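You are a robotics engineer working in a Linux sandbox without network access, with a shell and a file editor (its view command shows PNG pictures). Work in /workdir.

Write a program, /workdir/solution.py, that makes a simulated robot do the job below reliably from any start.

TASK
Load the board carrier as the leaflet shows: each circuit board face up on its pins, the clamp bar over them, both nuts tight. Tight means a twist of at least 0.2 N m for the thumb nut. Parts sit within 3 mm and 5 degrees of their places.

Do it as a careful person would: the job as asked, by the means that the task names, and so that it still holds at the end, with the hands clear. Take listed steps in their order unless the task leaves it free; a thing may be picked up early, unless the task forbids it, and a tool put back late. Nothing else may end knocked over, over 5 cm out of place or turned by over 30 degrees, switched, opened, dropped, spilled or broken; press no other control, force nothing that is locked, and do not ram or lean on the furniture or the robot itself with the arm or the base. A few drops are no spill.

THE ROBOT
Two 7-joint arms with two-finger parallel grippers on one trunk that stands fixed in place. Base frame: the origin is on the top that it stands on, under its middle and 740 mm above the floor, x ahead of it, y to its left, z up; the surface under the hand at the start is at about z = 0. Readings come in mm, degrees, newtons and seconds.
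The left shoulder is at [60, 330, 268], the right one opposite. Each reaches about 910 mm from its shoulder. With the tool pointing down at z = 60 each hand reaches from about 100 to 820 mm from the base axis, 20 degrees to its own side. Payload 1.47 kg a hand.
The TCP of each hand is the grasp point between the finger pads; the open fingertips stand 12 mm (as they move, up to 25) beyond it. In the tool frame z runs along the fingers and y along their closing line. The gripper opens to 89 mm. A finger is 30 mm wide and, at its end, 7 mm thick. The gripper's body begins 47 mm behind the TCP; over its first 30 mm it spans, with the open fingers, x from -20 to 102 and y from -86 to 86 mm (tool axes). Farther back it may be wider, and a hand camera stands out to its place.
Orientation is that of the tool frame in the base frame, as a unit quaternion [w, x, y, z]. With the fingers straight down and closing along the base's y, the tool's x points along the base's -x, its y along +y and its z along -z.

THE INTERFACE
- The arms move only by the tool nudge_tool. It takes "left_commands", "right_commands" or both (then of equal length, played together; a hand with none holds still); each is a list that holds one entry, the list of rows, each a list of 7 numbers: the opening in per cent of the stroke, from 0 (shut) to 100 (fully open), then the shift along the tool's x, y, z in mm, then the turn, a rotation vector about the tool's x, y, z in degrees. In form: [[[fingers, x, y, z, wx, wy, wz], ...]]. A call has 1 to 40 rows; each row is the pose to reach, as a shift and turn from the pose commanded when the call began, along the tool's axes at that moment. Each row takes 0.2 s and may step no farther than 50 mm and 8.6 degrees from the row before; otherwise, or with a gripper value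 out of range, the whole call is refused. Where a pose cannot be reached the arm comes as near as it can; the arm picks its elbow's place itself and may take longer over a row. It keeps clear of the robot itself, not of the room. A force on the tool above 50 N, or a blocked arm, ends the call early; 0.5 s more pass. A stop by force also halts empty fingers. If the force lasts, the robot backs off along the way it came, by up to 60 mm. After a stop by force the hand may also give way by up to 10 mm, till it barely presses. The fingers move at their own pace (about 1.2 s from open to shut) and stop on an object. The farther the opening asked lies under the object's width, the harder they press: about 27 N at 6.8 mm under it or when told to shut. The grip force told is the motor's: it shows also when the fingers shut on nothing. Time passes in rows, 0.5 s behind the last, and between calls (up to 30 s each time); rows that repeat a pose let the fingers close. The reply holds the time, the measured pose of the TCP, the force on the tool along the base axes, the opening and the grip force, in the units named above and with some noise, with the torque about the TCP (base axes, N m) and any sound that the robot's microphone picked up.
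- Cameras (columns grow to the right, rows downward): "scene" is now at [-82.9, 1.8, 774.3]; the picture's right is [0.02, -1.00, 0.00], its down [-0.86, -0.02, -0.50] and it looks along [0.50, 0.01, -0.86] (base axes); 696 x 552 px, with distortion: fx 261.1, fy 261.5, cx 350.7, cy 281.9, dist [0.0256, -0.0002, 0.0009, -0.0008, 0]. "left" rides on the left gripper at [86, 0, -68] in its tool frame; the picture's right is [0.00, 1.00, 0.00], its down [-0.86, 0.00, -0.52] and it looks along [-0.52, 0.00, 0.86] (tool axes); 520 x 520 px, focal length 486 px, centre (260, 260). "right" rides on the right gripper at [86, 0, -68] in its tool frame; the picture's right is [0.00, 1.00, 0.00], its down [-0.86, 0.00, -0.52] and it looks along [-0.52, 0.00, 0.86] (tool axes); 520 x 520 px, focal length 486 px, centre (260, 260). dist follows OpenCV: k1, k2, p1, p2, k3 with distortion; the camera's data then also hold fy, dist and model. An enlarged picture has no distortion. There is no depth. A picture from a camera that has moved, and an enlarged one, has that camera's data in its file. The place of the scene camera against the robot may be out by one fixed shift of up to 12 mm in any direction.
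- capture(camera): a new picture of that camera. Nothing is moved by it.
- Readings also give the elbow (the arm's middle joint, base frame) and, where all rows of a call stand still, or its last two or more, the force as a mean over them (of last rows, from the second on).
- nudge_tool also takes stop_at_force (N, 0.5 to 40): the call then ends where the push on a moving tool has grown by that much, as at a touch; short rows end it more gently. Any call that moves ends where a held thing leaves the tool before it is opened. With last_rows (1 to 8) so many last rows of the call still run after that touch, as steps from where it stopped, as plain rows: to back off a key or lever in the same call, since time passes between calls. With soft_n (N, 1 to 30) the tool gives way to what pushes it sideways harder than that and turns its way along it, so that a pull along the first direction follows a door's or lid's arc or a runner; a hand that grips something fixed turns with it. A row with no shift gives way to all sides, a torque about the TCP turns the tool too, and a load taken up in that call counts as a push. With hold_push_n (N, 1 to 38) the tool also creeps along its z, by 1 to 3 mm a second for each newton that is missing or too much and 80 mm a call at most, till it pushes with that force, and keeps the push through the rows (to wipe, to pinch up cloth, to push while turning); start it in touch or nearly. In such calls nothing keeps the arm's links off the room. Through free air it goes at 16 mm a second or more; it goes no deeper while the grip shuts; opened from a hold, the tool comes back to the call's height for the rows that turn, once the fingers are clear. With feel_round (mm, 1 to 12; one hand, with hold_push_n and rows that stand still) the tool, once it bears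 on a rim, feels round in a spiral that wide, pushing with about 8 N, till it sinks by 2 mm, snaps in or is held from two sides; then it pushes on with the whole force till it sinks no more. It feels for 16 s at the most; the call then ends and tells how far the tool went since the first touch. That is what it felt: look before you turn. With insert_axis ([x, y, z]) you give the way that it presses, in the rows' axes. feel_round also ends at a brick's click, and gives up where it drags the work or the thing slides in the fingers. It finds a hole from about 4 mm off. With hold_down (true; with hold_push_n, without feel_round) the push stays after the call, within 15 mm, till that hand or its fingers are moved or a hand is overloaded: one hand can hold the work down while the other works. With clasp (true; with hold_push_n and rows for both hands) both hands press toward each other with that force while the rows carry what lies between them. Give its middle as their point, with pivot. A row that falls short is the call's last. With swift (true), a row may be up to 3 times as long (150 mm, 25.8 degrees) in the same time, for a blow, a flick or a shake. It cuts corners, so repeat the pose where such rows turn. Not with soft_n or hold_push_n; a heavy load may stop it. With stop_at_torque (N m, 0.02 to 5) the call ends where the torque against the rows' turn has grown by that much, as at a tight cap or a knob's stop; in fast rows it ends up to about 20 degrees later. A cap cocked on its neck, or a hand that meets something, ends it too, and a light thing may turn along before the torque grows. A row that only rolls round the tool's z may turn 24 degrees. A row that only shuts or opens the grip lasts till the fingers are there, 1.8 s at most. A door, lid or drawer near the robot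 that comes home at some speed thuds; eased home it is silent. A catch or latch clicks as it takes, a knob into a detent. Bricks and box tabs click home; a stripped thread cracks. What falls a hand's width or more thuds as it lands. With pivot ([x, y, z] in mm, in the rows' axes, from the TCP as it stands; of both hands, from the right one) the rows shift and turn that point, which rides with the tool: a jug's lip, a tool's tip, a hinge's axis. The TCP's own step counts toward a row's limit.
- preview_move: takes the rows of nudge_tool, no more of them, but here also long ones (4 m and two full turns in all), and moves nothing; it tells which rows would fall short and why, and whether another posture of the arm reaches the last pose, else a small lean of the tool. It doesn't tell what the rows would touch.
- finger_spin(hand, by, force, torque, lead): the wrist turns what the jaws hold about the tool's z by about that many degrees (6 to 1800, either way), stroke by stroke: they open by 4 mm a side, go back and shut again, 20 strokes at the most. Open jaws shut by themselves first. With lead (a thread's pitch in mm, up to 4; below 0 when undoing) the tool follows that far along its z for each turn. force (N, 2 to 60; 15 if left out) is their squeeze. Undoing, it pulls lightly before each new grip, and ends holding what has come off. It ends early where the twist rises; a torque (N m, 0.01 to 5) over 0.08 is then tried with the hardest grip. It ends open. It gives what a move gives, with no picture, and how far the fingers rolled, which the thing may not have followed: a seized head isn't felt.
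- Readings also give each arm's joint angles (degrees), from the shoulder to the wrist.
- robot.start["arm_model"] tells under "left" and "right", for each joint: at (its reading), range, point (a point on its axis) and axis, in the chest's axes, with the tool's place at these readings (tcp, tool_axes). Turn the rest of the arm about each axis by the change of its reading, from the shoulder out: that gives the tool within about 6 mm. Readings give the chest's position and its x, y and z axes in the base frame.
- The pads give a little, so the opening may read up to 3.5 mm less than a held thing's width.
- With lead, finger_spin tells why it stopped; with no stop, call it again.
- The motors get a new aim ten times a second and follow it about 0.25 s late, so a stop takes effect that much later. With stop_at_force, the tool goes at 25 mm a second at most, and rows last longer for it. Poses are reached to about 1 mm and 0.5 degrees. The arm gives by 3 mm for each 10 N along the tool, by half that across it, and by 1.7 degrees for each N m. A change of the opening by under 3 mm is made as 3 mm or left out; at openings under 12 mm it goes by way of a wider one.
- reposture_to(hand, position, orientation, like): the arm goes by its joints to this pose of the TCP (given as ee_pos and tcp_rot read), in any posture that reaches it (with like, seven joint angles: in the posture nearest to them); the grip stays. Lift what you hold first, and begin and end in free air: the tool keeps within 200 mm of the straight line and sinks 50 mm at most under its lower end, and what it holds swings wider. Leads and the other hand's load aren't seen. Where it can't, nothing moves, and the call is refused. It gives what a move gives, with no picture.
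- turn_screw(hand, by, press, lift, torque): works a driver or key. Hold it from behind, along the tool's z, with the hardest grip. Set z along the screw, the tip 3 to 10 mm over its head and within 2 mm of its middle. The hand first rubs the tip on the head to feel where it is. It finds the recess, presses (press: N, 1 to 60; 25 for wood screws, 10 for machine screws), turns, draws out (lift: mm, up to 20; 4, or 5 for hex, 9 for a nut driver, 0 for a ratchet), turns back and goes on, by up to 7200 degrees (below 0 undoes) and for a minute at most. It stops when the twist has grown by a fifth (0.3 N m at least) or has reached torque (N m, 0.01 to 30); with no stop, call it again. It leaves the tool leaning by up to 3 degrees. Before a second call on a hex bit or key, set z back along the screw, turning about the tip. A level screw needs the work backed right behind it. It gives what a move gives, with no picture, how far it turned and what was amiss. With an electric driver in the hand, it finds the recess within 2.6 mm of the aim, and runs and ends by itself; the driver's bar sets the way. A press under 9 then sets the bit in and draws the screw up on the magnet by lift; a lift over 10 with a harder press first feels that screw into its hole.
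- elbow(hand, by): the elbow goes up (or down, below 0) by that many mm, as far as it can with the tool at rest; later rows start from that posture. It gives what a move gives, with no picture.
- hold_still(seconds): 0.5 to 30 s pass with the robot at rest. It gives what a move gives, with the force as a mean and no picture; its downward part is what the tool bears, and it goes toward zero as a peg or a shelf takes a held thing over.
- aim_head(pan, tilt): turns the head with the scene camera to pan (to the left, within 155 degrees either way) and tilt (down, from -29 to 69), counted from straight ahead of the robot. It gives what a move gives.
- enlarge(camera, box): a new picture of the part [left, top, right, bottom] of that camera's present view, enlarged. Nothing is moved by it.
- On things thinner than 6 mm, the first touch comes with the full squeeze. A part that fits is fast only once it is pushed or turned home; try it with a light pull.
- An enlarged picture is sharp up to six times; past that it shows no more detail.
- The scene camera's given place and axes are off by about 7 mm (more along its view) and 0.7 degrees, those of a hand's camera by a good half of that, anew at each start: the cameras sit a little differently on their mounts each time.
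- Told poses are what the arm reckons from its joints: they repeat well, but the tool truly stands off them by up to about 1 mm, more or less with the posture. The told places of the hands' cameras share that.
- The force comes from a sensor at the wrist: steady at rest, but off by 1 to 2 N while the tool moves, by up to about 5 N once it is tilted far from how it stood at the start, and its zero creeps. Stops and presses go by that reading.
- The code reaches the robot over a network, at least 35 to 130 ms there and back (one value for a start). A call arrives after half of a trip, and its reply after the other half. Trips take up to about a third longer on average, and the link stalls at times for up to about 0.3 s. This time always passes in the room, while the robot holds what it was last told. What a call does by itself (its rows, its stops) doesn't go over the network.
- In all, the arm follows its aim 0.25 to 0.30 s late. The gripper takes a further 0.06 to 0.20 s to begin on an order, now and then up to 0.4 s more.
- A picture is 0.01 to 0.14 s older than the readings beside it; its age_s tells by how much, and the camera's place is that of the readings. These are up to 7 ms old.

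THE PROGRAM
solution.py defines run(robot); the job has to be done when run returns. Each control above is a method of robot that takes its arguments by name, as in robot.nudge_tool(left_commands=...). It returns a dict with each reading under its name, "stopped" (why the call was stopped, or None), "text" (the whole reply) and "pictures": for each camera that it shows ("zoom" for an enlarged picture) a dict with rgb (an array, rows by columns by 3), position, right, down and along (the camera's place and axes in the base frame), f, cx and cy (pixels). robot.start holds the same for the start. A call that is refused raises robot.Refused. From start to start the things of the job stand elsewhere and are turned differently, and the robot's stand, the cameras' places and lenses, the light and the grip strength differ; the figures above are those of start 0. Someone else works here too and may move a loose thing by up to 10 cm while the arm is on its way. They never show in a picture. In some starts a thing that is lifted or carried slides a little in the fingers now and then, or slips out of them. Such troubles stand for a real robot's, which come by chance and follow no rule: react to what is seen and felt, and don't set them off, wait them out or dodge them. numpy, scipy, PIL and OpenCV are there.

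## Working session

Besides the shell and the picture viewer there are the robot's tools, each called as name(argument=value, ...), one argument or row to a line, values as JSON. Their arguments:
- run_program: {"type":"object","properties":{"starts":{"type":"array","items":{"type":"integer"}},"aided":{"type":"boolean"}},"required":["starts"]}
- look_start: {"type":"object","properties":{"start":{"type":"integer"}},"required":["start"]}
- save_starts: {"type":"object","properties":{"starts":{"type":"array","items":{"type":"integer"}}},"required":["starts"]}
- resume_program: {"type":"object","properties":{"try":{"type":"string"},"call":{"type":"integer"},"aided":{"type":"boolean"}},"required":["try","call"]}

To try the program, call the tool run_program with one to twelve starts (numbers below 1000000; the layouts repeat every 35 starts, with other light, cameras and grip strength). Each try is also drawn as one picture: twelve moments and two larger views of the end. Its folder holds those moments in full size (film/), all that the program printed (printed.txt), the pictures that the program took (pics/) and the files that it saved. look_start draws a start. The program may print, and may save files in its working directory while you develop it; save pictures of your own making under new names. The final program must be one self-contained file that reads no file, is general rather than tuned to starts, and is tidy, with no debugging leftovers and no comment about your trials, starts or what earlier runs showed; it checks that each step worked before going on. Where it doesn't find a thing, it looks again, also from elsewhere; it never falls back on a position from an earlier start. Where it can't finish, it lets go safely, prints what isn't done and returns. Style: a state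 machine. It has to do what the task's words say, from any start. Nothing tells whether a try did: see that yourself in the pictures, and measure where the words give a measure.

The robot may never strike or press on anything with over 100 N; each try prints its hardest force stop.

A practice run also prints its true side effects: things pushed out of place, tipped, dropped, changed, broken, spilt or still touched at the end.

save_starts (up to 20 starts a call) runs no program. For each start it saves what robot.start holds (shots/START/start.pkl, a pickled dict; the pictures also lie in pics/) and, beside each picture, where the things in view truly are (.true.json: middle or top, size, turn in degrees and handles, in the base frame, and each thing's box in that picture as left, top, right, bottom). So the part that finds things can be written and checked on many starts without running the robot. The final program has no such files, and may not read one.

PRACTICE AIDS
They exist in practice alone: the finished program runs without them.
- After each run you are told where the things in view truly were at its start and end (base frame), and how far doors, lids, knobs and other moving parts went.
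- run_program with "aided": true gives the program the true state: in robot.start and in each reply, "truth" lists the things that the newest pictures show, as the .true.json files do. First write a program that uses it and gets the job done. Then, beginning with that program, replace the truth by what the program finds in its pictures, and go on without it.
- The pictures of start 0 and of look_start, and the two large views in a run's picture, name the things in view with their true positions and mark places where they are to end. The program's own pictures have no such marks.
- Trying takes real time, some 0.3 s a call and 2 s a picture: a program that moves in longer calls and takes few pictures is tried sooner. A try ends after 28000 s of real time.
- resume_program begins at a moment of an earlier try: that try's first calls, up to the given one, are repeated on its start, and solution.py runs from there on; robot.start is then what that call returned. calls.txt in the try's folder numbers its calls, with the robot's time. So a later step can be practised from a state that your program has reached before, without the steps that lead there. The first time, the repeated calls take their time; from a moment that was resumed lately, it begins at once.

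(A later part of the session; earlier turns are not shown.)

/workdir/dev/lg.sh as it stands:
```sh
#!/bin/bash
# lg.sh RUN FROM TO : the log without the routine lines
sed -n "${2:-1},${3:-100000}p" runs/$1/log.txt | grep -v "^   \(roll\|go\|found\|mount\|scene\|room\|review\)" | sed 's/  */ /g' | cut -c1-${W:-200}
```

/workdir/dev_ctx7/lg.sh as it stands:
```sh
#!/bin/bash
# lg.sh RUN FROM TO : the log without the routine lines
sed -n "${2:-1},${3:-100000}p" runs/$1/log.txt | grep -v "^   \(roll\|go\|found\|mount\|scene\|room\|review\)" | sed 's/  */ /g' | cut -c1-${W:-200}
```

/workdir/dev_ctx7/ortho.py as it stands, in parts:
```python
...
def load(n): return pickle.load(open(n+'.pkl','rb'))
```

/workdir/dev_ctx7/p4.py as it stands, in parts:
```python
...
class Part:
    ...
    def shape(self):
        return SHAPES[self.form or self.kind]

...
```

```bash
cd /workdir; W=220 dev/lg.sh 029_start3 500 640 | head -120
```

```text
STATE LOCATE second nut t=571 call 322
 TRUTH thumb nut [515.0, 80.0, 9.0] -125.0 0 [0.0, 18.0]
 TRUTH thumb nut [358.0, -457.0, 9.0] 81.0 180 [0.0, 18.0]
STATE CHOOSE second nut t=571 call 323
STATE HUNT second nut t=571 call 323
 grip 89.0 -> 88.4 0.1 F [ 0.6 0.5 -0.3] 
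 move [ 543.4 -436.1 210. ] err [-0.26 0.23 0.41 -0.11 -0.05 -0.17] F [ 0.3 0.3 -0.2] T [-0.05 0.05 -0.02] o 88.4 
 cands v091_right [('nut_on_its_side', 636, -275, 27, 0, 0.18, 0.18), ('nut_on_its_side', 657, -263, 25, 0, 0.18, 0.17), ('nut_on_its_side', 740, -254, 40, 0, 0.29, 0.16), ('nut_on_its_side', 627, -286, 39, 0, 0.19, 0.08
 grip 89.0 -> 88.4 0.1 F [ 0.4 0.5 -0.2] 
 move [ 594.8 -454.9 210. ] err [-0.28 -0.24 -0.1 -0.08 0.08 0.07] F [ 0.4 0.3 -0.2] T [-0.05 0.07 -0.03] o 88.4 
 cands v092_right [('nut_on_its_side', 475, -283, 30, 0, 0.38, 0.36), ('nut_on_its_side', 476, -228, 23, 0, 0.32, 0.28), ('nut_on_its_side', 476, -254, 27, 0, 0.24, 0.24), ('nut_overturned', 582, -248, 24, 0, 0.36, 0.22)
 grip 89.0 -> 88.4 0.1 F [0.4 0.3 0. ] 
 move [ 567.4 -299.7 210. ] err [-0.33 0.39 -0.2 -0.03 0.16 0.04] F [ 0.3 0.5 -0.2] T [-0.1 0.06 -0.03] o 88.4 
 cands v093_right [('nut_on_its_side', 460, -267, 22, 0, 0.67, 0.56), ('nut_on_its_side', 576, -237, 26, 0, 0.56, 0.49), ('nut_on_its_side', 466, -262, 45, 0, 0.58, 0.44), ('nut_on_its_side', 574, -235, 41, 0, 0.62, 0.4)
 grip 89.0 -> 88.4 0.0 F [ 0.4 0.3 -0.2] 
 move [ 518.6 -357.3 210. ] err [-0.08 -0. 0.3 0.21 0.1 0.04] F [0.5 0.1 0. ] T [-0.01 0.09 -0.03] o 88.4 
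 cands v094_right [('nut_on_its_side', 476, -190, 24, 0, 0.43, 0.42), ('nut_on_its_side', 471, -277, 36, 0, 0.41, 0.41), ('nut_on_its_side', 473, -242, 33, 0, 0.38, 0.38), ('nut_on_its_side', 473, -245, 43, 0, 0.39, 0.36
 grip 89.0 -> 88.4 0.1 F [0.8 0.2 0.2] 
 move [ 621.4 -541.3 210. ] err [ 0.09 -0.37 0.3 0.01 -0.26 0.04] F [0.5 0.7 0. ] T [-0.11 0.08 -0.03] o 88.4 
 cands v095_right [('nut_on_its_side', 616, -590, 30, 0, 0.35, 0.35), ('nut_on_its_side', 519, -592, 26, 0, 0.32, 0.32), ('nut_on_its_side', 643, -591, 34, 0, 0.34, 0.28), ('nut_on_its_side', 626, -591, 44, 0, 0.33, 0.15
 grip 89.0 -> 88.4 0.0 F [0.5 0.5 0.1] 
 move [ 342.6 -220.9 210. ] err [-0.05 0.26 -0.1 -0.16 -0.03 0.04] F [0.6 0.2 0.1] T [-0.03 0.09 -0.02] o 88.4 
 cands v096_right [('nut_overturned', 360, -465, 14, 0, 0.87, 0.84), ('nut_on_its_side', 312, -293, 24, 0, 0.63, 0.61), ('nut_on_its_side', 312, -289, 31, 0, 0.59, 0.59), ('nut_on_its_side', 361, -444, 28, 0, 0.57, 0.57)
 fit nut_overturned v096_right [ 359.76 -464.81 13.64] yaw -0.00 tilt 0.00 score 0.84 seen 1.00
STATE APPROACH second nut t=622 call 347
 pick [(9.8, 'right', (60, 0, 0), 8.7), (9.8, 'right', (90, 0, 0), 8.7), (9.8, 'right', (120, 0, 0), 8.7), (9.8, 'right', (30, 0, 0), 8.7)]
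 grip 35.0 -> 34.5 0.0 F [0.5 0.6 0.3] 
 move [ 359.7 -464.8 85. ] err [ 0.06 -0.26 0.13 -0.26 -0.02 -0.17] F [0.8 0.4 0.2] T [-0.07 0.14 -0.02] o 34.8 
 cands v097_right [('nut_overturned', 358, -457, 18, 0, 0.86, 0.86), ('nut_overturned', 358, -458, 18, 0, 0.86, 0.86), ('nut_on_its_side', 357, -462, 23, 0, 0.58, 0.56), ('nut_on_its_side', 357, -462, 22, 0, 0.55, 0.52)]
 fit nut_overturned v097_right [ 357.93 -457.31 18. ] yaw 0.21 tilt 0.00 score 0.86 seen 1.00
STATE GRASP second nut t=632 call 351
 move [ 357.9 -457.3 50.5] err [-0.23 -0.09 0.23 -0.26 -0.02 -0.16] F [0.5 0.4 0. ] T [-0.07 0.09 -0.02] o 34.8 
 move [ 357.9 -457.3 26.5] err [ 0.37 -0.09 0.03 -0.26 -0.02 -0.16] F [0.3 0.5 0. ] T [-0.09 0.06 -0.02] o 34.5 
 fit between v098_right [ 358.06 -457.09 18.44] yaw 0.01 tilt 0.01 score 0.83 seen 1.00
 bite 16.472788043278133
 grip 17.0 -> 25.2 22.5 F [0.4 0.4 0. ] 
 move [ 357.9 -457.3 40.5] err [ 0.17 0.01 0.33 -0.26 -0.02 -0.16] F [ 0.8 0.3 -0.4] T [-0.06 0.13 -0.03] o 25.2 
 move [ 357.9 -457.3 88.5] err [-0.23 0.21 -0.17 -0.26 -0.02 -0.16] F [0.5 0.6 0.1] T [-0.09 0.08 -0.03] o 25.2 
STATE TURN_OVER second nut t=641 call 357
 turn over 53 2.8776871454803183 [ 480. -420. 43.96] -21.963040330518112
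turn_over: the right arm has no clear way
STATE RECOVER second nut t=641 call 357
 move [ 357.9 -457.3 110. ] err [-0.23 0.41 0.3 -0.26 -0.02 -0.16] F [ 0.6 0.6 -0.4] T [-0.09 0.1 -0.03] o 25.2 
STATE PUT_BACK second nut t=652 call 358
 move [ 373.2 -431.4 86.5] err [-0.36 -0.1 -0.11 -0. -0. -0.01] F [ 0.8 0.5 -0.1] T [-0.09 0.13 -0.02] o 25.2 
 move [ 358. -457.2 38.5] err [-0.22 0.24 -0.7 0. -0. 0. ] F [ 0.2 0.7 -0.3] T [-0.11 0.05 -0.03] o 25.2 
 move [ 358. -457.2 24. ] err [ 0.18 -0.26 2.4 0. -0. 0. ] F [0. 0.6 0.5] T [-0.09 0.04 -0.03] o 25.2 stopped in row 11 (right hand): the force on the tool changed by as mu 
 height -0.10144559424097466
 grip 35.0 -> 35.2 0.1 F [ 0.1 0.9 -0.1] 
 move [ 358.2 -457.4 86.4] err [-0.54 -0.01 0.1 0. -0. 0. ] F [0.3 0.2 0.3] T [-0.05 0.06 -0.03] o 35.2 
STATE SURVEY second nut t=661 call 364
 fit carrier v101_scene [273.82 -30.71 10.91] yaw -97.16 tilt 0.06 score 1.00 seen 1.00
STATE LOCATE second nut t=664 call 369
STATE CHOOSE second nut t=664 call 369
STATE HUNT second nut t=664 call 369
 grip 89.0 -> 88.8 0.1 F [ 0.5 0.6 -0.5] 
 move [ 371.8 -536.1 210. ] err [ 0.38 0.02 -0.3 0.09 -0.07 0.01] F [0.5 0.4 0. ] T [-0.09 0.1 -0.03] o 88.8 
 cands v103_right [('nut_overturned', 358, -457, 17, 0, 0.94, 0.94), ('nut_overturned', 358, -457, 17, 0, 0.94, 0.94), ('nut_overturned', 358, -457, 17, 0, 0.94, 0.94), ('nut_overturned', 358, -459, 19, 0, 0.94, 0.94)]
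 fit nut_overturned v103_right [ 357.86 -457.92 18. ] yaw -0.00 tilt 0.00 score 0.94 seen 1.00
STATE APPROACH second nut t=677 call 373
 pick [(5.1, 'right', (150, -15, 0), 3.9), (5.1, 'right', (270, -15, 0), 3.9), (5.1, 'right', (90, -15, 0), 3.9), (5.1, 'right', (60, -15, 0), 3.9)]
 grip 35.0 -> 34.5 0.0 F [0.6 0.7 0.2] 
 move [ 376.9 -468.9 85.9] err [ 0. 0.24 0.35 -0.02 -0.22 0.06] F [ 0. 1. -0.2] T [-0.15 0.03 0.02] o 34.5 
 cands v104_right [('nut_overturned', 356, -457, 17, 0, 0.71, 0.71), ('nut_overturned', 356, -457, 17, 0, 0.71, 0.71), ('nut_overturned', 356, -457, 17, 0, 0.71, 0.71), ('nut_on_its_side', 361, -458, 22, 0, 0.55, 0.52)]
 fit nut_overturned v104_right [ 357.63 -457.25 18. ] yaw 0.00 tilt 0.00 score 0.71 seen 1.00
STATE GRASP second nut t=684 call 377
 move [ 368.6 -463.6 51.2] err [-0.11 -0.21 -0.38 -0.02 -0.23 0.07] F [ 0.3 1. -0.2] T [-0.15 0.06 0.01] o 34.5 
 move [ 362.7 -460.2 25.6] err [ 0.43 -0.64 2.11 -0.02 -0.23 0.07] F [0.1 1.1 0.4] T [-0.15 0.07 0.02] o 34.5 stopped in row 10 (right hand): the force on the tool changed by as mu 
 move [ 363.2 -460.4 25.7] err [-0.06 -0.26 1.87 -0.02 -0.23 0.07] F [-1.8 2. 5.8] T [-0.15 0.09 0.03] o 34.5 
 fit between v105_right [ 357.5 -457.17 18.26] yaw -0.00 tilt 0.02 score 0.63 seen 1.00
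 bite 18.43333327837467
 grip 17.0 -> 24.8 19.6 F [-0.1 2. 5.2] 
 move [ 363.2 -460.4 39.7] err [-0.56 -0.26 0.17 0.03 0.01 0.03] F [ 0.3 0.9 -0.8] T [-0.14 0.08 0. ] o 24.8 
 move [ 373.9 -466.7 86.1] err [-0.42 -0.54 -0.3 0.03 0.01 0.03] F [ 0.2 0.7 -0.4] T [-0.12 0.04 -0.01] o 24.8 
STATE TURN_OVER second nut t=695 call 384
 turn over 73 2.254563576766446 [ 480. -460. 38.19] -24.18780806257082
turn_over: the right arm has no clear way
STATE RECOVER second nut t=695 call 384
 move [ 373.9 -466.7 110. ] err [ 0.48 -0.14 0.1 0.03 0.01 0.03] F [ 0.1 1.1 -0.6] T [-0.16 0.04 0. ] o 24.8 
STATE TURN_OVER second nut t=704 call 385
 turn over 73 2.254563576766446 [ 480. -460. 38.19] -24.18780806257082
turn_over: the right arm has no clear way
STATE RECOVER second nut t=704 call 385
STATE PUT_BACK second nut t=704 call 385
 move [ 351.8 -453.9 93.4] err [ 0.17 0.16 -0.17 0.06 0.23 -0.05] F [ 0.2 1. -0.6] T [-0.15 0.05 0.01] o 24.8 
 move [ 363.2 -460.5 39.6] err [ 0.37 -0.02 0.1 0.05 0.23 -0.04] F [ 0.3 1.1 -0.6] T [-0.16 0.07 0.02] o 24.8 
 move [ 363.2 -460.5 25.1] err [ 0.57 0.28 3.1 0.05 0.23 -0.04] F [ 0.3 0.8 -0.2] T [-0.11 0.05 0. ] o 24.8 stopped in row 10 (right hand): the force on the tool changed by as mu 
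 height 0.5738715363181335
 grip 35.0 -> 35.2 0.1 F [ 0.4 0.6 -0.7] 
 move [ 376.9 -468.3 86.1] err [-0.49 0.24 0.51 0.05 0.23 -0.04] F [ 0.5 0.8 -0.8] T [-0.12 0.11 0.01] o 35.2 
STATE SURVEY second nut t=721 call 391
 fit carrier v108_scene [273.82 -30.71 10.93] yaw -97.16 tilt 0.06 score 1.00 seen 1.00
STATE LOCATE second nut t=723 call 396
STATE CHOOSE second nut t=723 call 396
STATE HUNT second nut t=723 call 396
 grip 89.0 -> 88.8 0.1 F [ 0.3 0.5 -0.2] 
 move [ 432.8 -429.9 210. ] err [-0.2 0.23 -0.2 -0.11 -0.02 0.18] F [ 0.8 0.6 -0.4] T [-0.11 0.12 -0.02] o 88.8 
 cands v110_right [('nut_overturned', 358, -458, 19, 0, 0.91, 0.91), ('nut_overturned', 358, -458, 19, 0, 0.91, 0.91), ('nut_overturned', 358, -458, 19, 0, 0.91, 0.91), ('nut_overturned', 359, -457, 21, 0, 0.91, 0.9)]
 fit nut_overturned v110_right [ 357.34 -457.73 18. ] yaw -0.00 tilt 0.00 score 0.91 seen 1.00
STATE APPROACH second nut t=736 call 400
 pick [(5.1, 'right', (270, -15, 0), 3.9), (5.1, 'right', (240, -15, 0), 3.9), (5.1, 'right', (60, -15, 0), 3.9), (5.2, 'right', (180, -15, 0), 3.9)]
 grip 35.0 -> 34.8 0.0 F [ 0.8 0.8 -0.2] 
 move [ 357.3 -435.8 86. ] err [0.08 0.08 0.34 0.18 0.05 0.13] F [0.9 0.4 0.3] T [-0.06 0.12 -0.06] o 34.8 
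 cands v111_right [('nut_overturned', 357, -459, 18, 0, 0.89, 0.89), ('nut_overturned', 357, -459, 18, 0, 0.89, 0.89), ('nut_overturned', 357, -459, 18, 0, 0.89, 0.89), ('nut_on_its_side', 360, -443, 28, 0, 0.42, 0.42)]
 fit nut_overturned v111_right [ 356.82 -458.32 18. ] yaw -0.00 tilt 0.00 score 0.89 seen 1.00
STATE GRASP second nut t=743 call 404
 move [ 356.8 -445.6 51.2] err [-0.22 0.55 0.12 0.1 0.13 0.15] F [0.7 0.4 0.7] T [-0.03 0.1 -0.05] o 34.8 
 move [ 356.8 -452.5 25.6] err [0.98 0.21 2.21 0.1 0.13 0.15] F [0.8 0.5 1.3] T [-0.06 0.12 -0.06] o 34.8 stopped in row 10 (right hand): the force on the tool changed by as mu 
 move [ 356.8 -451.9 25.7] err [ 1.38 -0.46 1.9 0.26 0.13 0.13] F [-2. 1.7 10.1] T [ 0.02 0.28 -0.07] o 35.6 
 fit between v112_right [ 357.04 -458.24 18.19] yaw 0.01 tilt 0.01 score 0.63 seen 1.00
 bite 18.37875536045472
 grip 17.0 -> 26.8 21.1 F [0.7 1.5 8.2] 
 move [ 356.8 -451.9 39.7] err [ 0.88 -0.46 -0.4 0.01 0.22 0.08] F [0.9 0.8 0.2] T [-0.11 0.13 -0.06] o 26.8 
 move [ 356.8 -439.5 86.1] err [ 0.68 -0.28 -0.17 0.01 0.22 0.08] F [0.8 0.7 0.1] T [-0.11 0.11 -0.07] o 26.8 
STATE TURN_OVER second nut t=754 call 411
 turn over 63 3.624082974165057 [ 480. -420. 34.] -20
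 refused [-22.3 -46.2 11.3 150.9 37.1 76.9 -92.7] [-96.61 -35.72 62.2 167.88 -63.87 -85.13 40. ] 0 reposture_to was refused: it found no way there; nothing moved
 refused [-22.3 -46.2 11.3 150.9 37.1 76.9 -92.7] [-96.61 -35.72 62.2 167.88 -63.87 -85.13 40. ] 15 reposture_to was refused: it found no way there; nothing moved
 refused [-22.3 -46.2 11.3 150.9 37.1 76.9 -92.7] [-96.61 -35.72 62.2 167.88 -63.87 -85.13 40. ] 35 reposture_to was refused: it found no way there; nothing moved
 refused [-22.3 -46.2 11.3 150.9 37.1 76.9 -92.7] [-96.61 -35.72 62.2 167.88 -63.87 -85.13 40. ] 70 reposture_to was refused: it found no way there; nothing moved
```

```bash
cd /workdir; W=220 dev/lg.sh 029_start19 58 160 | head -120
```

```text
STATE LOCATE small board on pad 8 t=87 call 51
 TRUTH small circuit board [225.0, 333.0, 16.0] -87.0 0 [15.0, 17.0]
 TRUTH small circuit board [274.0, -168.0, 8.0] -28.0 173 [4.0, 13.0]
STATE CHOOSE small board on pad 8 t=87 call 52
STATE HUNT small board on pad 8 t=87 call 52
 grip 89.0 -> 88.8 0.0 F [-0.1 0. 0.3] 
 move [ 191.4 -112.6 210. ] err [-0.25 0.28 0. 0.11 0.04 -0.15] F [ 0.1 -0.1 0.4] T [0.02 0.01 0. ] o 88.8 
 cands v019_left [('small_overturned', 274, -169, 10, 9, 1.0, 0.98), ('small_overturned', 274, -168, 10, 9, 1.0, 0.98), ('small', 274, -169, 10, 9, 0.48, 0.47), ('small', 274, -169, 10, 9, 0.48, 0.47)]
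 fit small_overturned v019_left [ 274.31 -168.62 9.68] yaw -26.85 tilt 8.71 score 0.63 seen 1.00
STATE APPROACH small board on pad 8 t=107 call 56
 pick [(6.6, 'left', (90, -22, -16), 3.3)]
 grip 43.0 -> 43.2 0.1 F [-0.1 0. 0.3] 
 move [ 269.1 -194.5 87.5] err [ 0.01 0.11 0.49 -0.2 -0. 0.13] F [0. 0.2 0.3] T [-0.05 0. 0. ] o 43.2 
 cands v020_left [('small_overturned', 273, -169, 10, 7, 1.0, 0.93), ('small_overturned', 273, -169, 10, 7, 1.0, 0.93), ('small_overturned', 270, -174, 14, 17, 0.8, 0.73), ('small_overturned', 270, -174, 14, 17, 0.8, 0.7
 fit small_overturned v020_left [ 273.42 -169.28 9.61] yaw -27.81 tilt 6.52 score 0.58 seen 1.00
STATE GRASP small board on pad 8 t=114 call 60
 move [ 272.5 -176.6 56.5] err [-0.04 0.61 -0.35 -0.21 -0.16 -0.04] F [-0.2 0.2 0.1] T [-0.03 -0.02 -0.02] o 43.2 
 move [ 277.1 -165.1 33.1] err [ 0.48 0.21 0.38 -0.27 -0.06 -0.02] F [ 0. -0.2 0.3] T [ 0.02 -0.01 0.01] o 43.2 
 fit between v021_left [ 273.63 -168.57 9.29] yaw -27.98 tilt 6.46 score 0.70 seen 1.00
grasp: the small board on pad 8 has been moved
STATE RECOVER small board on pad 8 t=118 call 63
 move [ 277.1 -165.1 110. ] err [ 0.08 0.21 0.3 -0.27 -0.06 -0.02] F [0. 0. 0.2] T [ 0. 0. -0.01] o 43.2 
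STATE APPROACH small board on pad 8 t=120 call 64
 pick [(11.2, 'left', (90, -22, -16), 3.4), (12.5, 'right', (-90, -28, 8), 8.2), (13.1, 'left', (-90, -28, 8), 8.2)]
 grip 43.0 -> 43.2 0.0 F [-0.1 0.1 0.2] 
 move [ 266.3 -192.2 88.4] err [ 0.04 0.65 -0.07 -0.17 -0.01 -0.04] F [0. 0. 0.2] T [-0.01 0.01 0.01] o 43.2 
 cands v022_left [('small_overturned', 274, -169, 10, 7, 1.0, 0.93), ('small_overturned', 274, -169, 10, 7, 1.0, 0.93), ('small_overturned', 274, -168, 10, 7, 0.81, 0.75), ('small_overturned', 274, -168, 10, 7, 0.79, 0.7
 fit small_overturned v022_left [ 273.56 -169.19 9.58] yaw -27.78 tilt 7.05 score 0.58 seen 1.00
STATE GRASP small board on pad 8 t=123 call 68
 move [ 273. -176.9 56.2] err [-0.6 0.09 0.25 0.05 0.01 0.04] F [-0.2 0. 0.1] T [ 0. -0.02 -0.01] o 43.2 
 move [ 277.4 -165.2 32.8] err [-0.71 -0.12 1.01 0.17 0.05 0.12] F [-0.6 -0.5 1.3] T [-0.05 -0.05 -0.03] o 43.2 
 fit between v023_left [ 273.51 -169.12 9.2 ] yaw -28.15 tilt 7.41 score 0.67 seen 1.00
grasp: the small board on pad 8 has been moved
STATE RECOVER small board on pad 8 t=127 call 71
 move [ 277.4 -165.2 110. ] err [-0.51 0.48 0.3 0.05 0.01 0.04] F [0. 0. 0.] T [ 0.01 -0.01 0. ] o 43.2 
STATE SURVEY small board on pad 8 t=129 call 72
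 fit carrier v026_scene [285.23 17.14 11.09] yaw -82.84 tilt 0.00 score 1.00 seen 1.00
STATE LOCATE small board on pad 8 t=131 call 77
STATE CHOOSE small board on pad 8 t=131 call 77
STATE HUNT small board on pad 8 t=131 call 77
 grip 89.0 -> 88.4 0.0 F [-0.1 0.1 -0.4] 
 move [ 342.8 -209.1 210. ] err [ 0.38 0.43 -0.31 -0.08 0.15 -0.1 ] F [-0.3 -0.3 0. ] T [ 0.05 -0.04 0. ] o 88.4 
 cands v028_right [('small_overturned', 275, -168, 12, 5, 0.97, 0.94), ('small_overturned', 275, -168, 12, 5, 0.97, 0.94), ('small', 271, -101, 24, 1, 0.48, 0.48), ('small', 272, -101, 25, 1, 0.47, 0.47)]
 fit small_overturned v028_right [ 275.16 -168.28 11.97] yaw -27.31 tilt 4.73 score 0.59 seen 1.00
STATE APPROACH small board on pad 8 t=152 call 81
 pick [(7.2, 'left', (90, -28, -16), 1.4)]
 grip 43.0 -> 43.2 0.0 F [ 0. -0.1 0.2] 
 move [ 264.1 -195.6 86.3] err [ 0.79 1.28 0.84 -0. -0.26 -0.29] F [ 0.1 -0.1 -0.1] T [0.02 0.01 0.01] o 43.2 
 cands v029_left [('small_overturned', 274, -169, 10, 6, 1.0, 0.93), ('small_overturned', 271, -172, 12, 14, 0.8, 0.73), ('small_overturned', 271, -172, 12, 14, 0.8, 0.73), ('small_overturned', 271, -171, 12, 14, 0.8, 0.
 fit small_overturned v029_left [ 273.68 -169.01 9.56] yaw -27.89 tilt 5.81 score 0.58 seen 1.00
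STATE GRASP small board on pad 8 t=161 call 87
 move [ 270.7 -179.7 55.1] err [-0.18 -0.21 -0.44 0.19 -0.05 -0.19] F [0. 0. 0.1] T [0. 0. 0.] o 43.2 
 move [ 276.4 -166.4 32.9] err [-0.33 -0.8 0.36 0.19 -0.05 -0.19] F [-0.4 -0.4 0.7] T [-0.01 0. -0.01] o 43.2 
 fit between v030_left [ 273.83 -168.54 9.6 ] yaw -27.68 tilt 6.15 score 0.59 seen 1.00
grasp: the small board on pad 8 has been moved
STATE RECOVER small board on pad 8 t=166 call 90
 move [ 276.4 -166.4 110. ] err [ 0.07 0.2 0.2 0.19 -0.05 -0.19] F [ 0.1 -0.1 0.2] T [0. 0.02 0.01] o 43.2 
STATE APPROACH small board on pad 8 t=168 call 91
 pick [(14.2, 'right', (-90, -22, 8), 12.0), (14.8, 'left', (-90, -22, 8), 12.0)]
 grip 43.0 -> 43.2 0.0 F [ 0. -0.3 -0.1] 
 move [ 292.7 -142.4 95.3] err [ 0.34 0.25 0.24 0.05 -0.01 -0.08] F [-0.7 -0.1 0.1] T [ 0.02 -0.11 0.02] o 43.2 
 cands v031_right [('small_overturned', 274, -168, 10, 7, 0.96, 0.96), ('small_overturned', 274, -168, 10, 7, 0.96, 0.96), ('small_overturned', 274, -168, 10, 7, 0.96, 0.96), ('small_overturned', 274, -168, 10, 7, 0.96, 
 fit small_overturned v031_right [ 273.9 -167.96 9.9 ] yaw -28.05 tilt 6.82 score 0.61 seen 1.00
STATE GRASP small board on pad 8 t=175 call 96
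 move [ 285.9 -150.8 60.9] err [ 0.34 -0.31 -0.12 0.02 -0. 0.08] F [-0.7 -0.3 0.2] T [ 0.03 -0.1 0.02] o 43.2 
 move [ 281.4 -156.6 35.4] err [ 0.42 0.36 0.26 0. -0.01 -0.07] F [-0.3 -0.5 1.1] T [ 0.05 -0.06 0.02] o 43.2 
 fit between v032_right [ 273.55 -168.22 9.64] yaw -27.99 tilt 6.78 score 0.80 seen 1.00
 bite 4.275091678934711
 grip 25.0 -> 34.0 26.8 F [-1.6 2. 2.9] 
 move [ 281.4 -156.6 49.4] err [-0.08 -0.34 0.16 0.14 0.2 -0.1 ] F [-0.8 -0.2 -0.2] T [ 0.02 -0.1 0.02] o 34.0 
 move [ 289.5 -146.1 95.6] err [-0.08 -0.1 0.61 0.14 0.2 -0.1 ] F [-0.4 -0.1 0. ] T [ 0.01 -0.05 0.01] o 34.0 
STATE TURN_OVER small board on pad 8 t=185 call 102
 turn over 69 3.711425783772188 [ 560. -320. 41.9] -35.897189778822735
turn_over: the right arm has no clear way
STATE RECOVER small board on pad 8 t=185 call 102
 move [ 289.5 -146.1 110. ] err [-0.08 -0.1 0.5 0.14 0.2 -0.1 ] F [-0.5 -0.1 0. ] T [ 0.01 -0.07 0.02] o 34.0 
STATE TURN_OVER small board on pad 8 t=192 call 103
 turn over 69 3.711425783772188 [ 560. -320. 41.9] -35.897189778822735
turn_over: the right arm has no clear way
STATE RECOVER small board on pad 8 t=192 call 103
STATE PUT_BACK small board on pad 8 t=192 call 103
 move [ 387. -297.2 107.8] err [ 0.32 -0.07 0.44 -0.09 -0.16 -0.03] F [-0.5 0.1 -0.1] T [-0.02 -0.08 0.01] o 34.0 
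 move [ 392.3 -297. 52.9] err [-0.03 0.04 -0.59 -0.08 -0.16 -0.02] F [-0.3 0.1 -0.5] T [ 0. -0.03 0.01] o 34.0 
 move [ 392.3 -297. 38.4] err [ 0.07 0.14 4.51 -0.08 -0.16 -0.02] F [-0.9 0.2 -0.2] T [-0.02 -0.12 0.02] o 34.0 stopped in row 10 (right hand): the force on the tool changed by as mu 
 height 2.0538159229445228
 grip 43.0 -> 42.4 0.1 F [-0.8 0.2 -0.1] 
 move [ 414.8 -296.2 98.5] err [ 0.02 0.12 0.46 -0.08 -0.16 -0.02] F [-0.4 0.1 -0.2] T [-0.02 -0.04 0.01] o 42.4 
STATE SURVEY small board on pad 8 t=208 call 109
 fit carrier v035_scene [285.25 17.13 11.02] yaw -82.84 tilt 0.01 score 1.00 seen 1.00
```

```bash
cd /workdir; W=260 dev/lg.sh 029_start23 826 870; cat dev/mont.py; cat dev/t_sight.py dev/off.py dev/load.py; ls runs/029_start23 | tail -60 | tr '\n' ' '
```

```text
DROPPED clamp bar [344.9 154.9 118.4] t 0.35106576547628515
carry: dropped
STATE RECOVER clamp bar t=1072 call 573
STATE SURVEY clamp bar t=1072 call 573
 fit carrier v157_scene [303.08 112.38 11. ] yaw -95.15 tilt 0.06 score 1.00 seen 1.00
STATE LOCATE clamp bar t=1074 call 578
 TRUTH clamp bar [438.0, 215.0, 14.0] -92.0 90 [0.0, 28.0]
STATE CHOOSE clamp bar t=1074 call 579
STATE HUNT clamp bar t=1074 call 579
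 grip 89.0 -> 88.8 0.0 F [ 0. -0.3 0.2] 
 move [293.4 93.8 210. ] err [-0.07 0.57 -0.13 -0.26 0. -0.07] F [0.1 0. 0. ] T [ 0.01 0.04 -0.01] o 88.8 
 cands v159_left [('bar', 364, 86, 36, 1, 0.62, 0.62), ('bar', 444, 216, 13, 1, 0.42, 0.42), ('bar', 281, 112, 25, 2, 0.34, 0.34), ('bar', 292, 113, 16, 0, 0.32, 0.32)]
 grip 89.0 -> 88.8 0.0 F [ 0.1 -0.1 0. ] 
 move [423.5 141.1 210. ] err [-0.01 0.23 -0.3 -0.24 -0.09 -0.05] F [-0.2 -0.1 0.2] T [ 0.01 -0.02 -0.01] o 88.8 
 cands v160_left [('bar', 284, 254, 24, 3, 0.44, 0.44), ('bar', 286, 256, 20, 2, 0.42, 0.42), ('bar', 250, 123, 42, 2, 0.35, 0.35), ('bar', 251, 123, 39, 3, 0.3, 0.3)]
 grip 89.0 -> 88.8 0.1 F [-0.2 -0.2 0.1] 
 move [317.5 230.3 210. ] err [ 0.12 -0.11 -0.18 -0.07 -0.09 0.05] F [0.1 0.1 0.1] T [-0.02 0.02 -0.01] o 88.8 
 cands v161_left [('bar', 270, 267, 46, 3, 0.58, 0.58), ('bar', 271, 267, 45, 4, 0.54, 0.54), ('bar', 362, 71, 40, 1, 0.51, 0.51), ('bar', 380, 106, 11, 1, 0.48, 0.46)]
 grip 89.0 -> 88.8 0.0 F [0.1 0.1 0.2] 
 move [318.6 130.7 210. ] err [ 0.14 -0.37 0.07 0.09 -0.21 0.09] F [ 0. 0.1 -0.1] T [-0.02 0.03 0. ] o 88.8 
 cands v162_left [('bar', 229, 120, 23, 1, 0.44, 0.44), ('bar', 229, 119, 29, 3, 0.44, 0.44), ('bar', 443, 215, 11, 1, 0.44, 0.44), ('bar', 284, 112, 27, 1, 0.4, 0.4)]
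 grip 89.0 -> 88.8 0.1 F [0. 0. 0.] 
 move [448.9 -5.7 210. ] err [-0.23 0.22 -0.07 0.02 0.23 0.01] F [-0.1 0. -0.2] T [-0.01 0. 0. ] o 88.8 
 cands v163_left [('bar', 394, 110, 34, 1, 0.56, 0.56), ('bar', 234, 119, 22, 5, 0.4, 0.35), ('bar', 284, 110, 30, 2, 0.35, 0.35), ('bar', 232, 122, 15, 4, 0.4, 0.32)]
 grip 89.0 -> 88.8 0.0 F [ 0. 0.1 -0.2] 
 move [239.3 232. 210. ] err [-0.05 0.03 -0.28 -0.03 0.11 0.08] F [ 0.2 -0.2 0.1] T [0.02 0.04 0. ] o 88.8 
 cands v164_left [('bar', 235, 118, 38, 0, 0.61, 0.61), ('bar', 234, 118, 35, 2, 0.61, 0.61), ('bar', 238, 159, 37, 1, 0.47, 0.47), ('bar', 238, 159, 36, 2, 0.46, 0.46)]
 grip 89.0 -> 88.8 0.1 F [ 0.1 -0.2 0.1] 
 move [318.6 314.7 210. ] err [ 0.22 0.03 0.28 0. 0.26 -0.16] F [0. 0. 0.2] T [ 0. 0.01 -0.01] o 88.8 
 cands v165_left [('bar', 266, 258, 55, 0, 0.66, 0.66), ('bar', 266, 258, 54, 1, 0.66, 0.66)]
 grip 89.0 -> 88.8 0.0 F [-0.1 0. 0. ] 
 move [508.5 140.1 210. ] err [ 0.06 1.29 -0.12 -0.07 -0.15 -0.05] F [-0.2 0.1 0.2] T [-0.03 -0.02 0. ] o 88.8 
 cands v166_left []
 grip 89.0 -> 88.8 0.1 F [-0.9 -0.4 0.1] 
import sys,cv2,numpy as np
fs=sys.argv[2:]; n=int(sys.argv[1])
ims=[cv2.imread(f) for f in fs]
s=min(780,1560//n)
ims=[cv2.putText(cv2.resize(i,(s,int(s*i.shape[0]/i.shape[1])),interpolation=cv2.INTER_AREA),f.split('/')[-1],(5,20),0,0.6,(255,255,255),2) for i,f in zip(ims,fs)]
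h=max(i.shape[0] for i in ims); ims=[np.pad(i,((0,h-i.shape[0]),(0,0),(0,0))) for i in ims]
while len(ims)%n: ims.append(ims[0]*0)
cv2.imwrite('/workdir/m0.png',np.vstack([np.hstack(ims[i:i+n]) for i in range(0,len(ims),n)]))
"""replay the looks that followed practice drops: python dev/t_sight.py FILTER RUN..."""
import sys,re; sys.path.insert(0,'/workdir/dev')
from off import *
def cases(run):
    truth={}; state=None
    for l in open(f'/workdir/runs/{run}/log.txt'):
        if l.startswith('DROPPED'): truth={}; 
        m=re.match(r'\s+TRUTH\s+(.*?) \[(.*?)\] (\S+) (\S+)',l)
        if m: truth.setdefault('t',[]).append((m[1],np.array(eval(m[2])),float(m[3]),float(m[4])))
        if re.match(r'\s+grip ',l) and state and state[0]=='GRASP': truth={}
        m=re.match(r'STATE (\w+) (.*) t=\d+ call (\d+)',l)
        if m: state=(m[1],m[2],int(m[3]))
        m=re.match(r'\s+cands (\S+)',l)
        if m and truth and state[0] in('HUNT','APPROACH'): yield run,state,m[1],truth['t']
if __name__=='__main__':
  for run in sys.argv[2:]:
    last=None
    for run,state,v,T in cases(run):
        if not re.search(sys.argv[1],state[1]): continue
        job=restore(run,state[2]); view=loadview(f'/workdir/runs/{run}/{v}.pkl'); part=job.part
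        others=[p for p in job.parts if p is not part and p.kind==part.kind]
        t=max(T,key=lambda t:min([np.linalg.norm(t[1][:2]-o.place[:2,3]) for o in others]+[999]))
        if not view.shows(t[1]): continue
        if state[0]=='APPROACH' and np.linalg.norm(t[1][:2]-part.place[:2,3])>30: continue
        key=(state[1],tuple(t[1])); n=n+1 if key==last else 0; last=key
        if n>2: continue
        t0=time.time()
        ok=job.sight(view,part.place if state[0]=='APPROACH' else pose_at(*(t[1]+(30,30,0))),25 if state[0]=='APPROACH' else 150)
        mid=carry(part.place,(0,0,-part.shape.size[2]/2))
        print(run[4:],v,state[0][:4],part.kind,'true',t[1],int(t[2]),int(t[3]),'->',(part.form.replace(' ','_'),(mid-t[1]).round(),round(yaw_of(part.place)),round(tilt_of(part.place)),round(judge(part.shape,part.place,[view]).score,2)) if ok else 'NONE','%.0fs'%(time.time()-t0),flush=True)
import sys; sys.path.insert(0,'/workdir/dev')
import load
from load import *
import __main__
for _k in ('Part','Room','Sighting','Plan'): setattr(__main__,_k,getattr(load,_k))
class Fake:
    class Refused(Exception): pass
def restore(run,call,start=0,q=None):
    d=pk(f'/workdir/runs/{run}/job{call:03d}.pkl')
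    f=Fake(); f.start=dict(pk(f'/workdir/shots/{start}/start.pkl'))
    job=Job(f); job.rig.room.__dict__.update(d.pop('room'))
    for s,m in d.pop('model').items(): job.rig.arms[s].chain.__dict__.update(m)
    for s,m in d.pop('arms').items(): job.rig.arms[s].__dict__.update(m)
    for p,x in zip(job.parts,d.pop('parts')): p.__dict__.update(x)
    i=d.pop('part'); job.part=None if i is None else job.parts[i]
    a=d.pop('arm'); job.arm=a and job.rig.arms[a]
    r=d.pop('readings',None)
    d.pop('state'); job.__dict__.update(d); job.grip=job.grip and Grip(**({'endwise':False}|job.grip))
    if r: job.rig.readings=r
    else:
        for s,arm in job.rig.arms.items():
            qq=(q or {}).get(s,PARKED); pose=arm.chain.forward(np.array([qq],float))[0][0]
            f.start[s+'_joint angles']=list(qq); f.start[s+'_ee_pos']=list(pose[:3,3]); f.start[s+'_tcp_rot']=list(np.roll(Rotation.from_matrix(pose[:3,:3]).as_quat(),1)); f.start[s+'_opening']=arm.fingers*.89
    return job
import os,pickle,json,time,glob
here=os.path.dirname(os.path.abspath(__file__))
def dbg(*a,**k): pass
for _f in sorted(glob.glob(here+'/p[0-9].py')):
    exec(compile(open(_f).read(),_f,'exec'))
def pk(f): return pickle.load(open(f,'rb'))
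def truth(s): return json.load(open(f'/workdir/shots/{s}/pics/000_scene.true.json'))['things']
np.set_printoptions(precision=2,suppress=True,linewidth=150)
def loadview(f):
    d=pk(f); v=View(d['picture']); v.camera=d['camera']; v.picture=d['picture']
    v.clear=np.unpackbits(d['clear'])[:v.clear.size].reshape(v.clear.shape).copy(); return v
def overlay(shape,pose,v,scale=1.5):
    im=np.asarray(v.picture['rgb']).copy(); im[v.clear==0]=im[v.clear==0]//2+np.array([0,30,60],np.uint8)
    im=cv2.resize(im,None,fx=scale,fy=scale)
    pts,_,off,found=v.match(shape,pose,0.7)
    for p,o,f in zip(v.project(pts),off,found):
        cv2.circle(im,tuple(int(x) for x in ((p+0.5)*scale-0.5)*8),10,(0,255,0) if f and abs(o)<1.5 else (0,120,255),-1,cv2.LINE_AA,3)
    return im[...,::-1]
v151_right.pkl v151_right_nut.jpg v152_right.pkl v152_right_between.jpg v153_left.pkl v153_left_bar.jpg v154_left.pkl v154_left_between.jpg v155_scene.pkl v156_scene.pkl v157_scene.pkl v157_scene_carrier.jpg v158_scene.pkl v159_left.pkl v160_left.pkl v161_left.pkl v162_left.pkl v163_left.pkl v164_left.pkl v165_left.pkl v166_left.pkl v167_right.pkl v168_left.pkl v169_left.pkl v170_left.pkl v171_right.pkl v172_right.pkl v173_right.pkl v174_left.pkl v175_left.pkl v176_left.pkl v177_right.pkl v178_right.pkl v179_right.pkl v180_scene.pkl v181_scene.pkl v182_scene.pkl v182_scene_carrier.jpg v183_scene.pkl v184_left.pkl v185_left.pkl v186_left.pkl v187_left.pkl v188_left.pkl v189_left.pkl v190_left.pkl v191_left.pkl v192_left.pkl v193_left.pkl v194_left.pkl v195_left.pkl v196_right.pkl v197_right.pkl v198_right.pkl v199_left.pkl v200_left.pkl v201_left.pkl v202_right.pkl v203_right.pkl v204_right.pkl 
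```

```bash
cd /workdir; cat > dev/vm.py <<'E'
"""montage of saved views: python dev/vm.py N RUN:NUM ..."""
import sys,glob,pickle,cv2,numpy as np
n=int(sys.argv[1]); ims=[]
for a in sys.argv[2:]:
    run,num=a.split(':'); f=glob.glob(f'/workdir/runs/{run}/v{int(num):03d}_*.pkl')[0]
    im=np.asarray(pickle.load(open(f,'rb'))['picture']['rgb'])[...,::-1].copy()
    s=min(780,1560//n); im=cv2.resize(im,(s,int(s*im.shape[0]/im.shape[1])),interpolation=cv2.INTER_AREA)
    ims.append(cv2.putText(im,a,(5,20),0,0.6,(255,255,255),2))
h=max(i.shape[0] for i in ims); ims=[np.pad(i,((0,h-i.shape[0]),(0,0),(0,0))) for i in ims]
while len(ims)%n: ims.append(ims[0]*0)
cv2.imwrite('/workdir/m0.png',np.vstack([np.hstack(ims[i:i+n]) for i in range(0,len(ims),n)]))
E
grep -n "cands" runs/029_start3/log.txt | awk -F: '$1>877' | head -3 | cut -c1-100; grep -n "cands" runs/029_start12/log.txt | awk -F: '$1>906' | head -3 | cut -c1-200;  grep -n "cands" runs/029_start19/log.txt | awk -F: '$1>658' | head -3 | cut -c1-200
```

```text
884:   cands v138_left [('bar', 319, -75, 59, 3, 0.71, 0.55), ('bar', 330, -3, 52, 5, 0.54, 0.53), (
889:   cands v139_right [('bar', 379, -40, 41, 3, 0.44, 0.35), ('bar', 317, -23, -19, 3, 0.7, 0.24),
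893:   cands v140_right [('bar', 336, -62, 38, 1, 0.68, 0.68), ('bar', 339, -88, 30, 4, 0.64, 0.64),
913:   cands v192_left [('nut_on_its_side', 326, -32, 46, 0, 0.52, 0.52), ('nut', 454, -82, 26, 0, 0.5, 0.43), ('nut_on_its_side', 387, -21, 31, 0, 0.38, 0.38), ('nut_on_its_side', 412, 43, 44, 0, 0.3
918:   cands v193_right [('nut_on_its_side', 338, -2, 28, 0, 0.65, 0.65), ('nut_on_its_side', 361, -9, 50, 0, 0.63, 0.63), ('nut_on_its_side', 333, -79, 33, 0, 0.59, 0.59), ('nut_on_its_side', 332, -7
922:   cands v194_right [('nut_on_its_side', 458, -72, 25, 0, 0.68, 0.67), ('nut_on_its_side', 301, -75, 35, 0, 0.63, 0.63), ('nut_on_its_side', 301, -73, 37, 0, 0.63, 0.63), ('nut_on_its_side', 454, 
666:   cands v107_left [('nut', 474, 434, 13, 0, 0.83, 0.8), ('nut', 473, 432, 16, 0, 0.8, 0.8), ('nut_on_its_side', 469, 425, 31, 0, 0.74, 0.72), ('nut_on_its_side', 438, 214, 32, 0, 0.45, 0.41)]
673:   cands v108_left [('nut_on_its_side', 469, 432, 24, 0, 0.55, 0.54), ('nut_on_its_side', 468, 434, 27, 0, 0.52, 0.52), ('nut_on_its_side', 470, 431, 27, 0, 0.45, 0.45), ('nut', 470, 430, 16, 0, 0
687:   cands v113_left [('nut', 471, 430, 18, 0, 0.62, 0.62), ('nut', 471, 431, 16, 0, 0.62, 0.62), ('nut', 471, 431, 15, 0, 0.62, 0.61), ('nut_on_its_side', 472, 419, 39, 0, 0.63, 0.52)]
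```

```bash
cd /workdir; python dev/vm.py 4 029_start23:159 029_start23:160 029_start23:162 029_start3:138 029_start3:139 029_start3:140 029_start12:192 029_start12:194 029_start19:107 029_start19:108 029_start19:113 029_start19:114
```

```text
(no output)
```

View /workdir/m0.png

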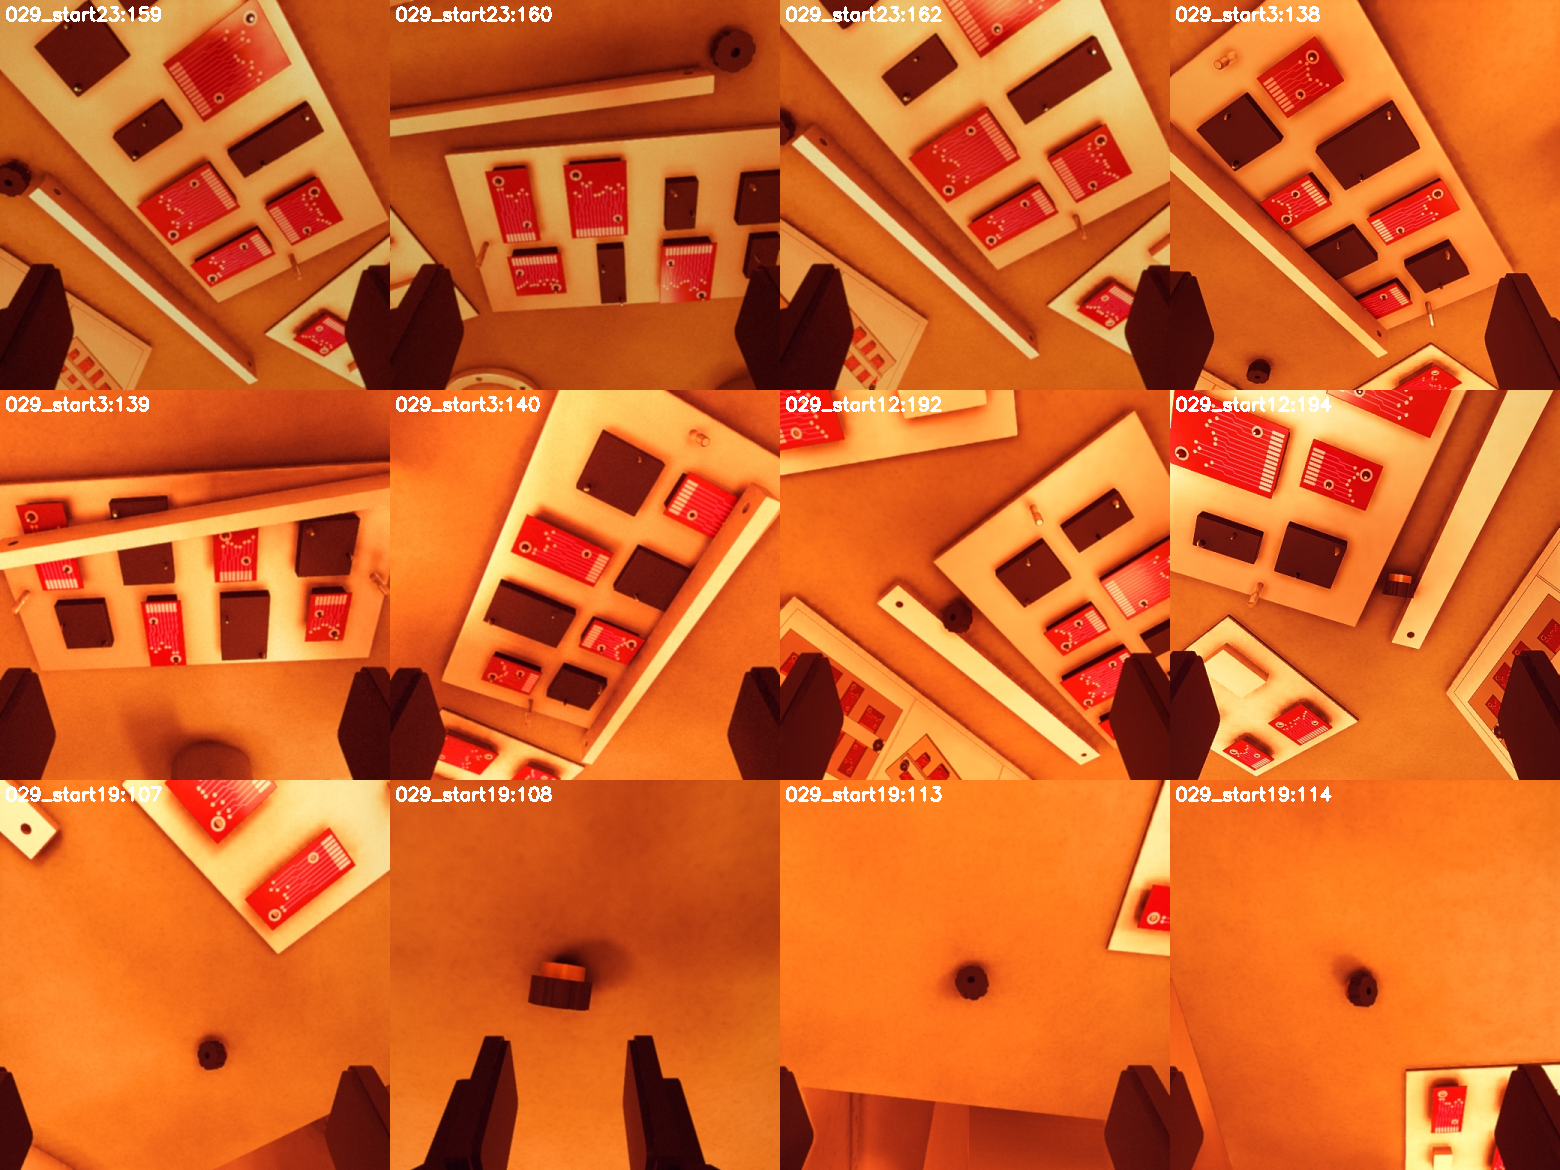

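```bash
cd /workdir; for r in runs/028_*; do grep -Hn "TRUTH  clamp" $r/log.txt; done; grep -Hn "TRUTH  clamp" runs/02[3-7]*/log.txt | head; grep -h "TRUTH  thumb" runs/02[3-9]*/log.txt | awk '{print $4,$5,$6,$7,$8}' | sort -u | awk '{print $5}' | sort -n | uniq -c
```

```text
runs/028_start19/log.txt:597:   TRUTH  clamp bar [430.0, 40.0, 6.0] -81.0 0 [0.0, 12.0]
runs/028_start3/log.txt:700:   TRUTH  clamp bar [290.0, -42.0, 32.0] -97.0 19 [22.0, 43.0]
runs/023_start0/log.txt:67:   TRUTH  clamp bar [473.0, -31.0, 6.0] -91.0 0 [0.0, 12.0]
runs/023_start0/log.txt:186:   TRUTH  clamp bar [473.0, -31.0, 6.0] -91.0 0 [0.0, 12.0]
runs/023_start0/log.txt:307:   TRUTH  clamp bar [473.0, -31.0, 6.0] -91.0 0 [0.0, 12.0]
runs/023_start0/log.txt:426:   TRUTH  clamp bar [473.0, -31.0, 6.0] -91.0 0 [0.0, 12.0]
runs/023_start1/log.txt:66:   TRUTH  clamp bar [463.0, -53.0, 6.0] -89.0 0 [0.0, 12.0]
runs/023_start1/log.txt:181:   TRUTH  clamp bar [463.0, -53.0, 6.0] -89.0 0 [0.0, 12.0]
runs/023_start1/log.txt:226:   TRUTH  clamp bar [463.0, -53.0, 6.0] -89.0 0 [0.0, 12.0]
runs/023_start1/log.txt:272:   TRUTH  clamp bar [463.0, -53.0, 6.0] -89.0 0 [0.0, 12.0]
runs/023_start1/log.txt:392:   TRUTH  clamp bar [463.0, -53.0, 6.0] -89.0 0 [0.0, 12.0]
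runs/023_start37/log.txt:68:   TRUTH  clamp bar [472.0, -96.0, 6.0] 89.0 0 [0.0, 12.0]
     21 0
      1 14
      3 58
      7 90
      5 180
```

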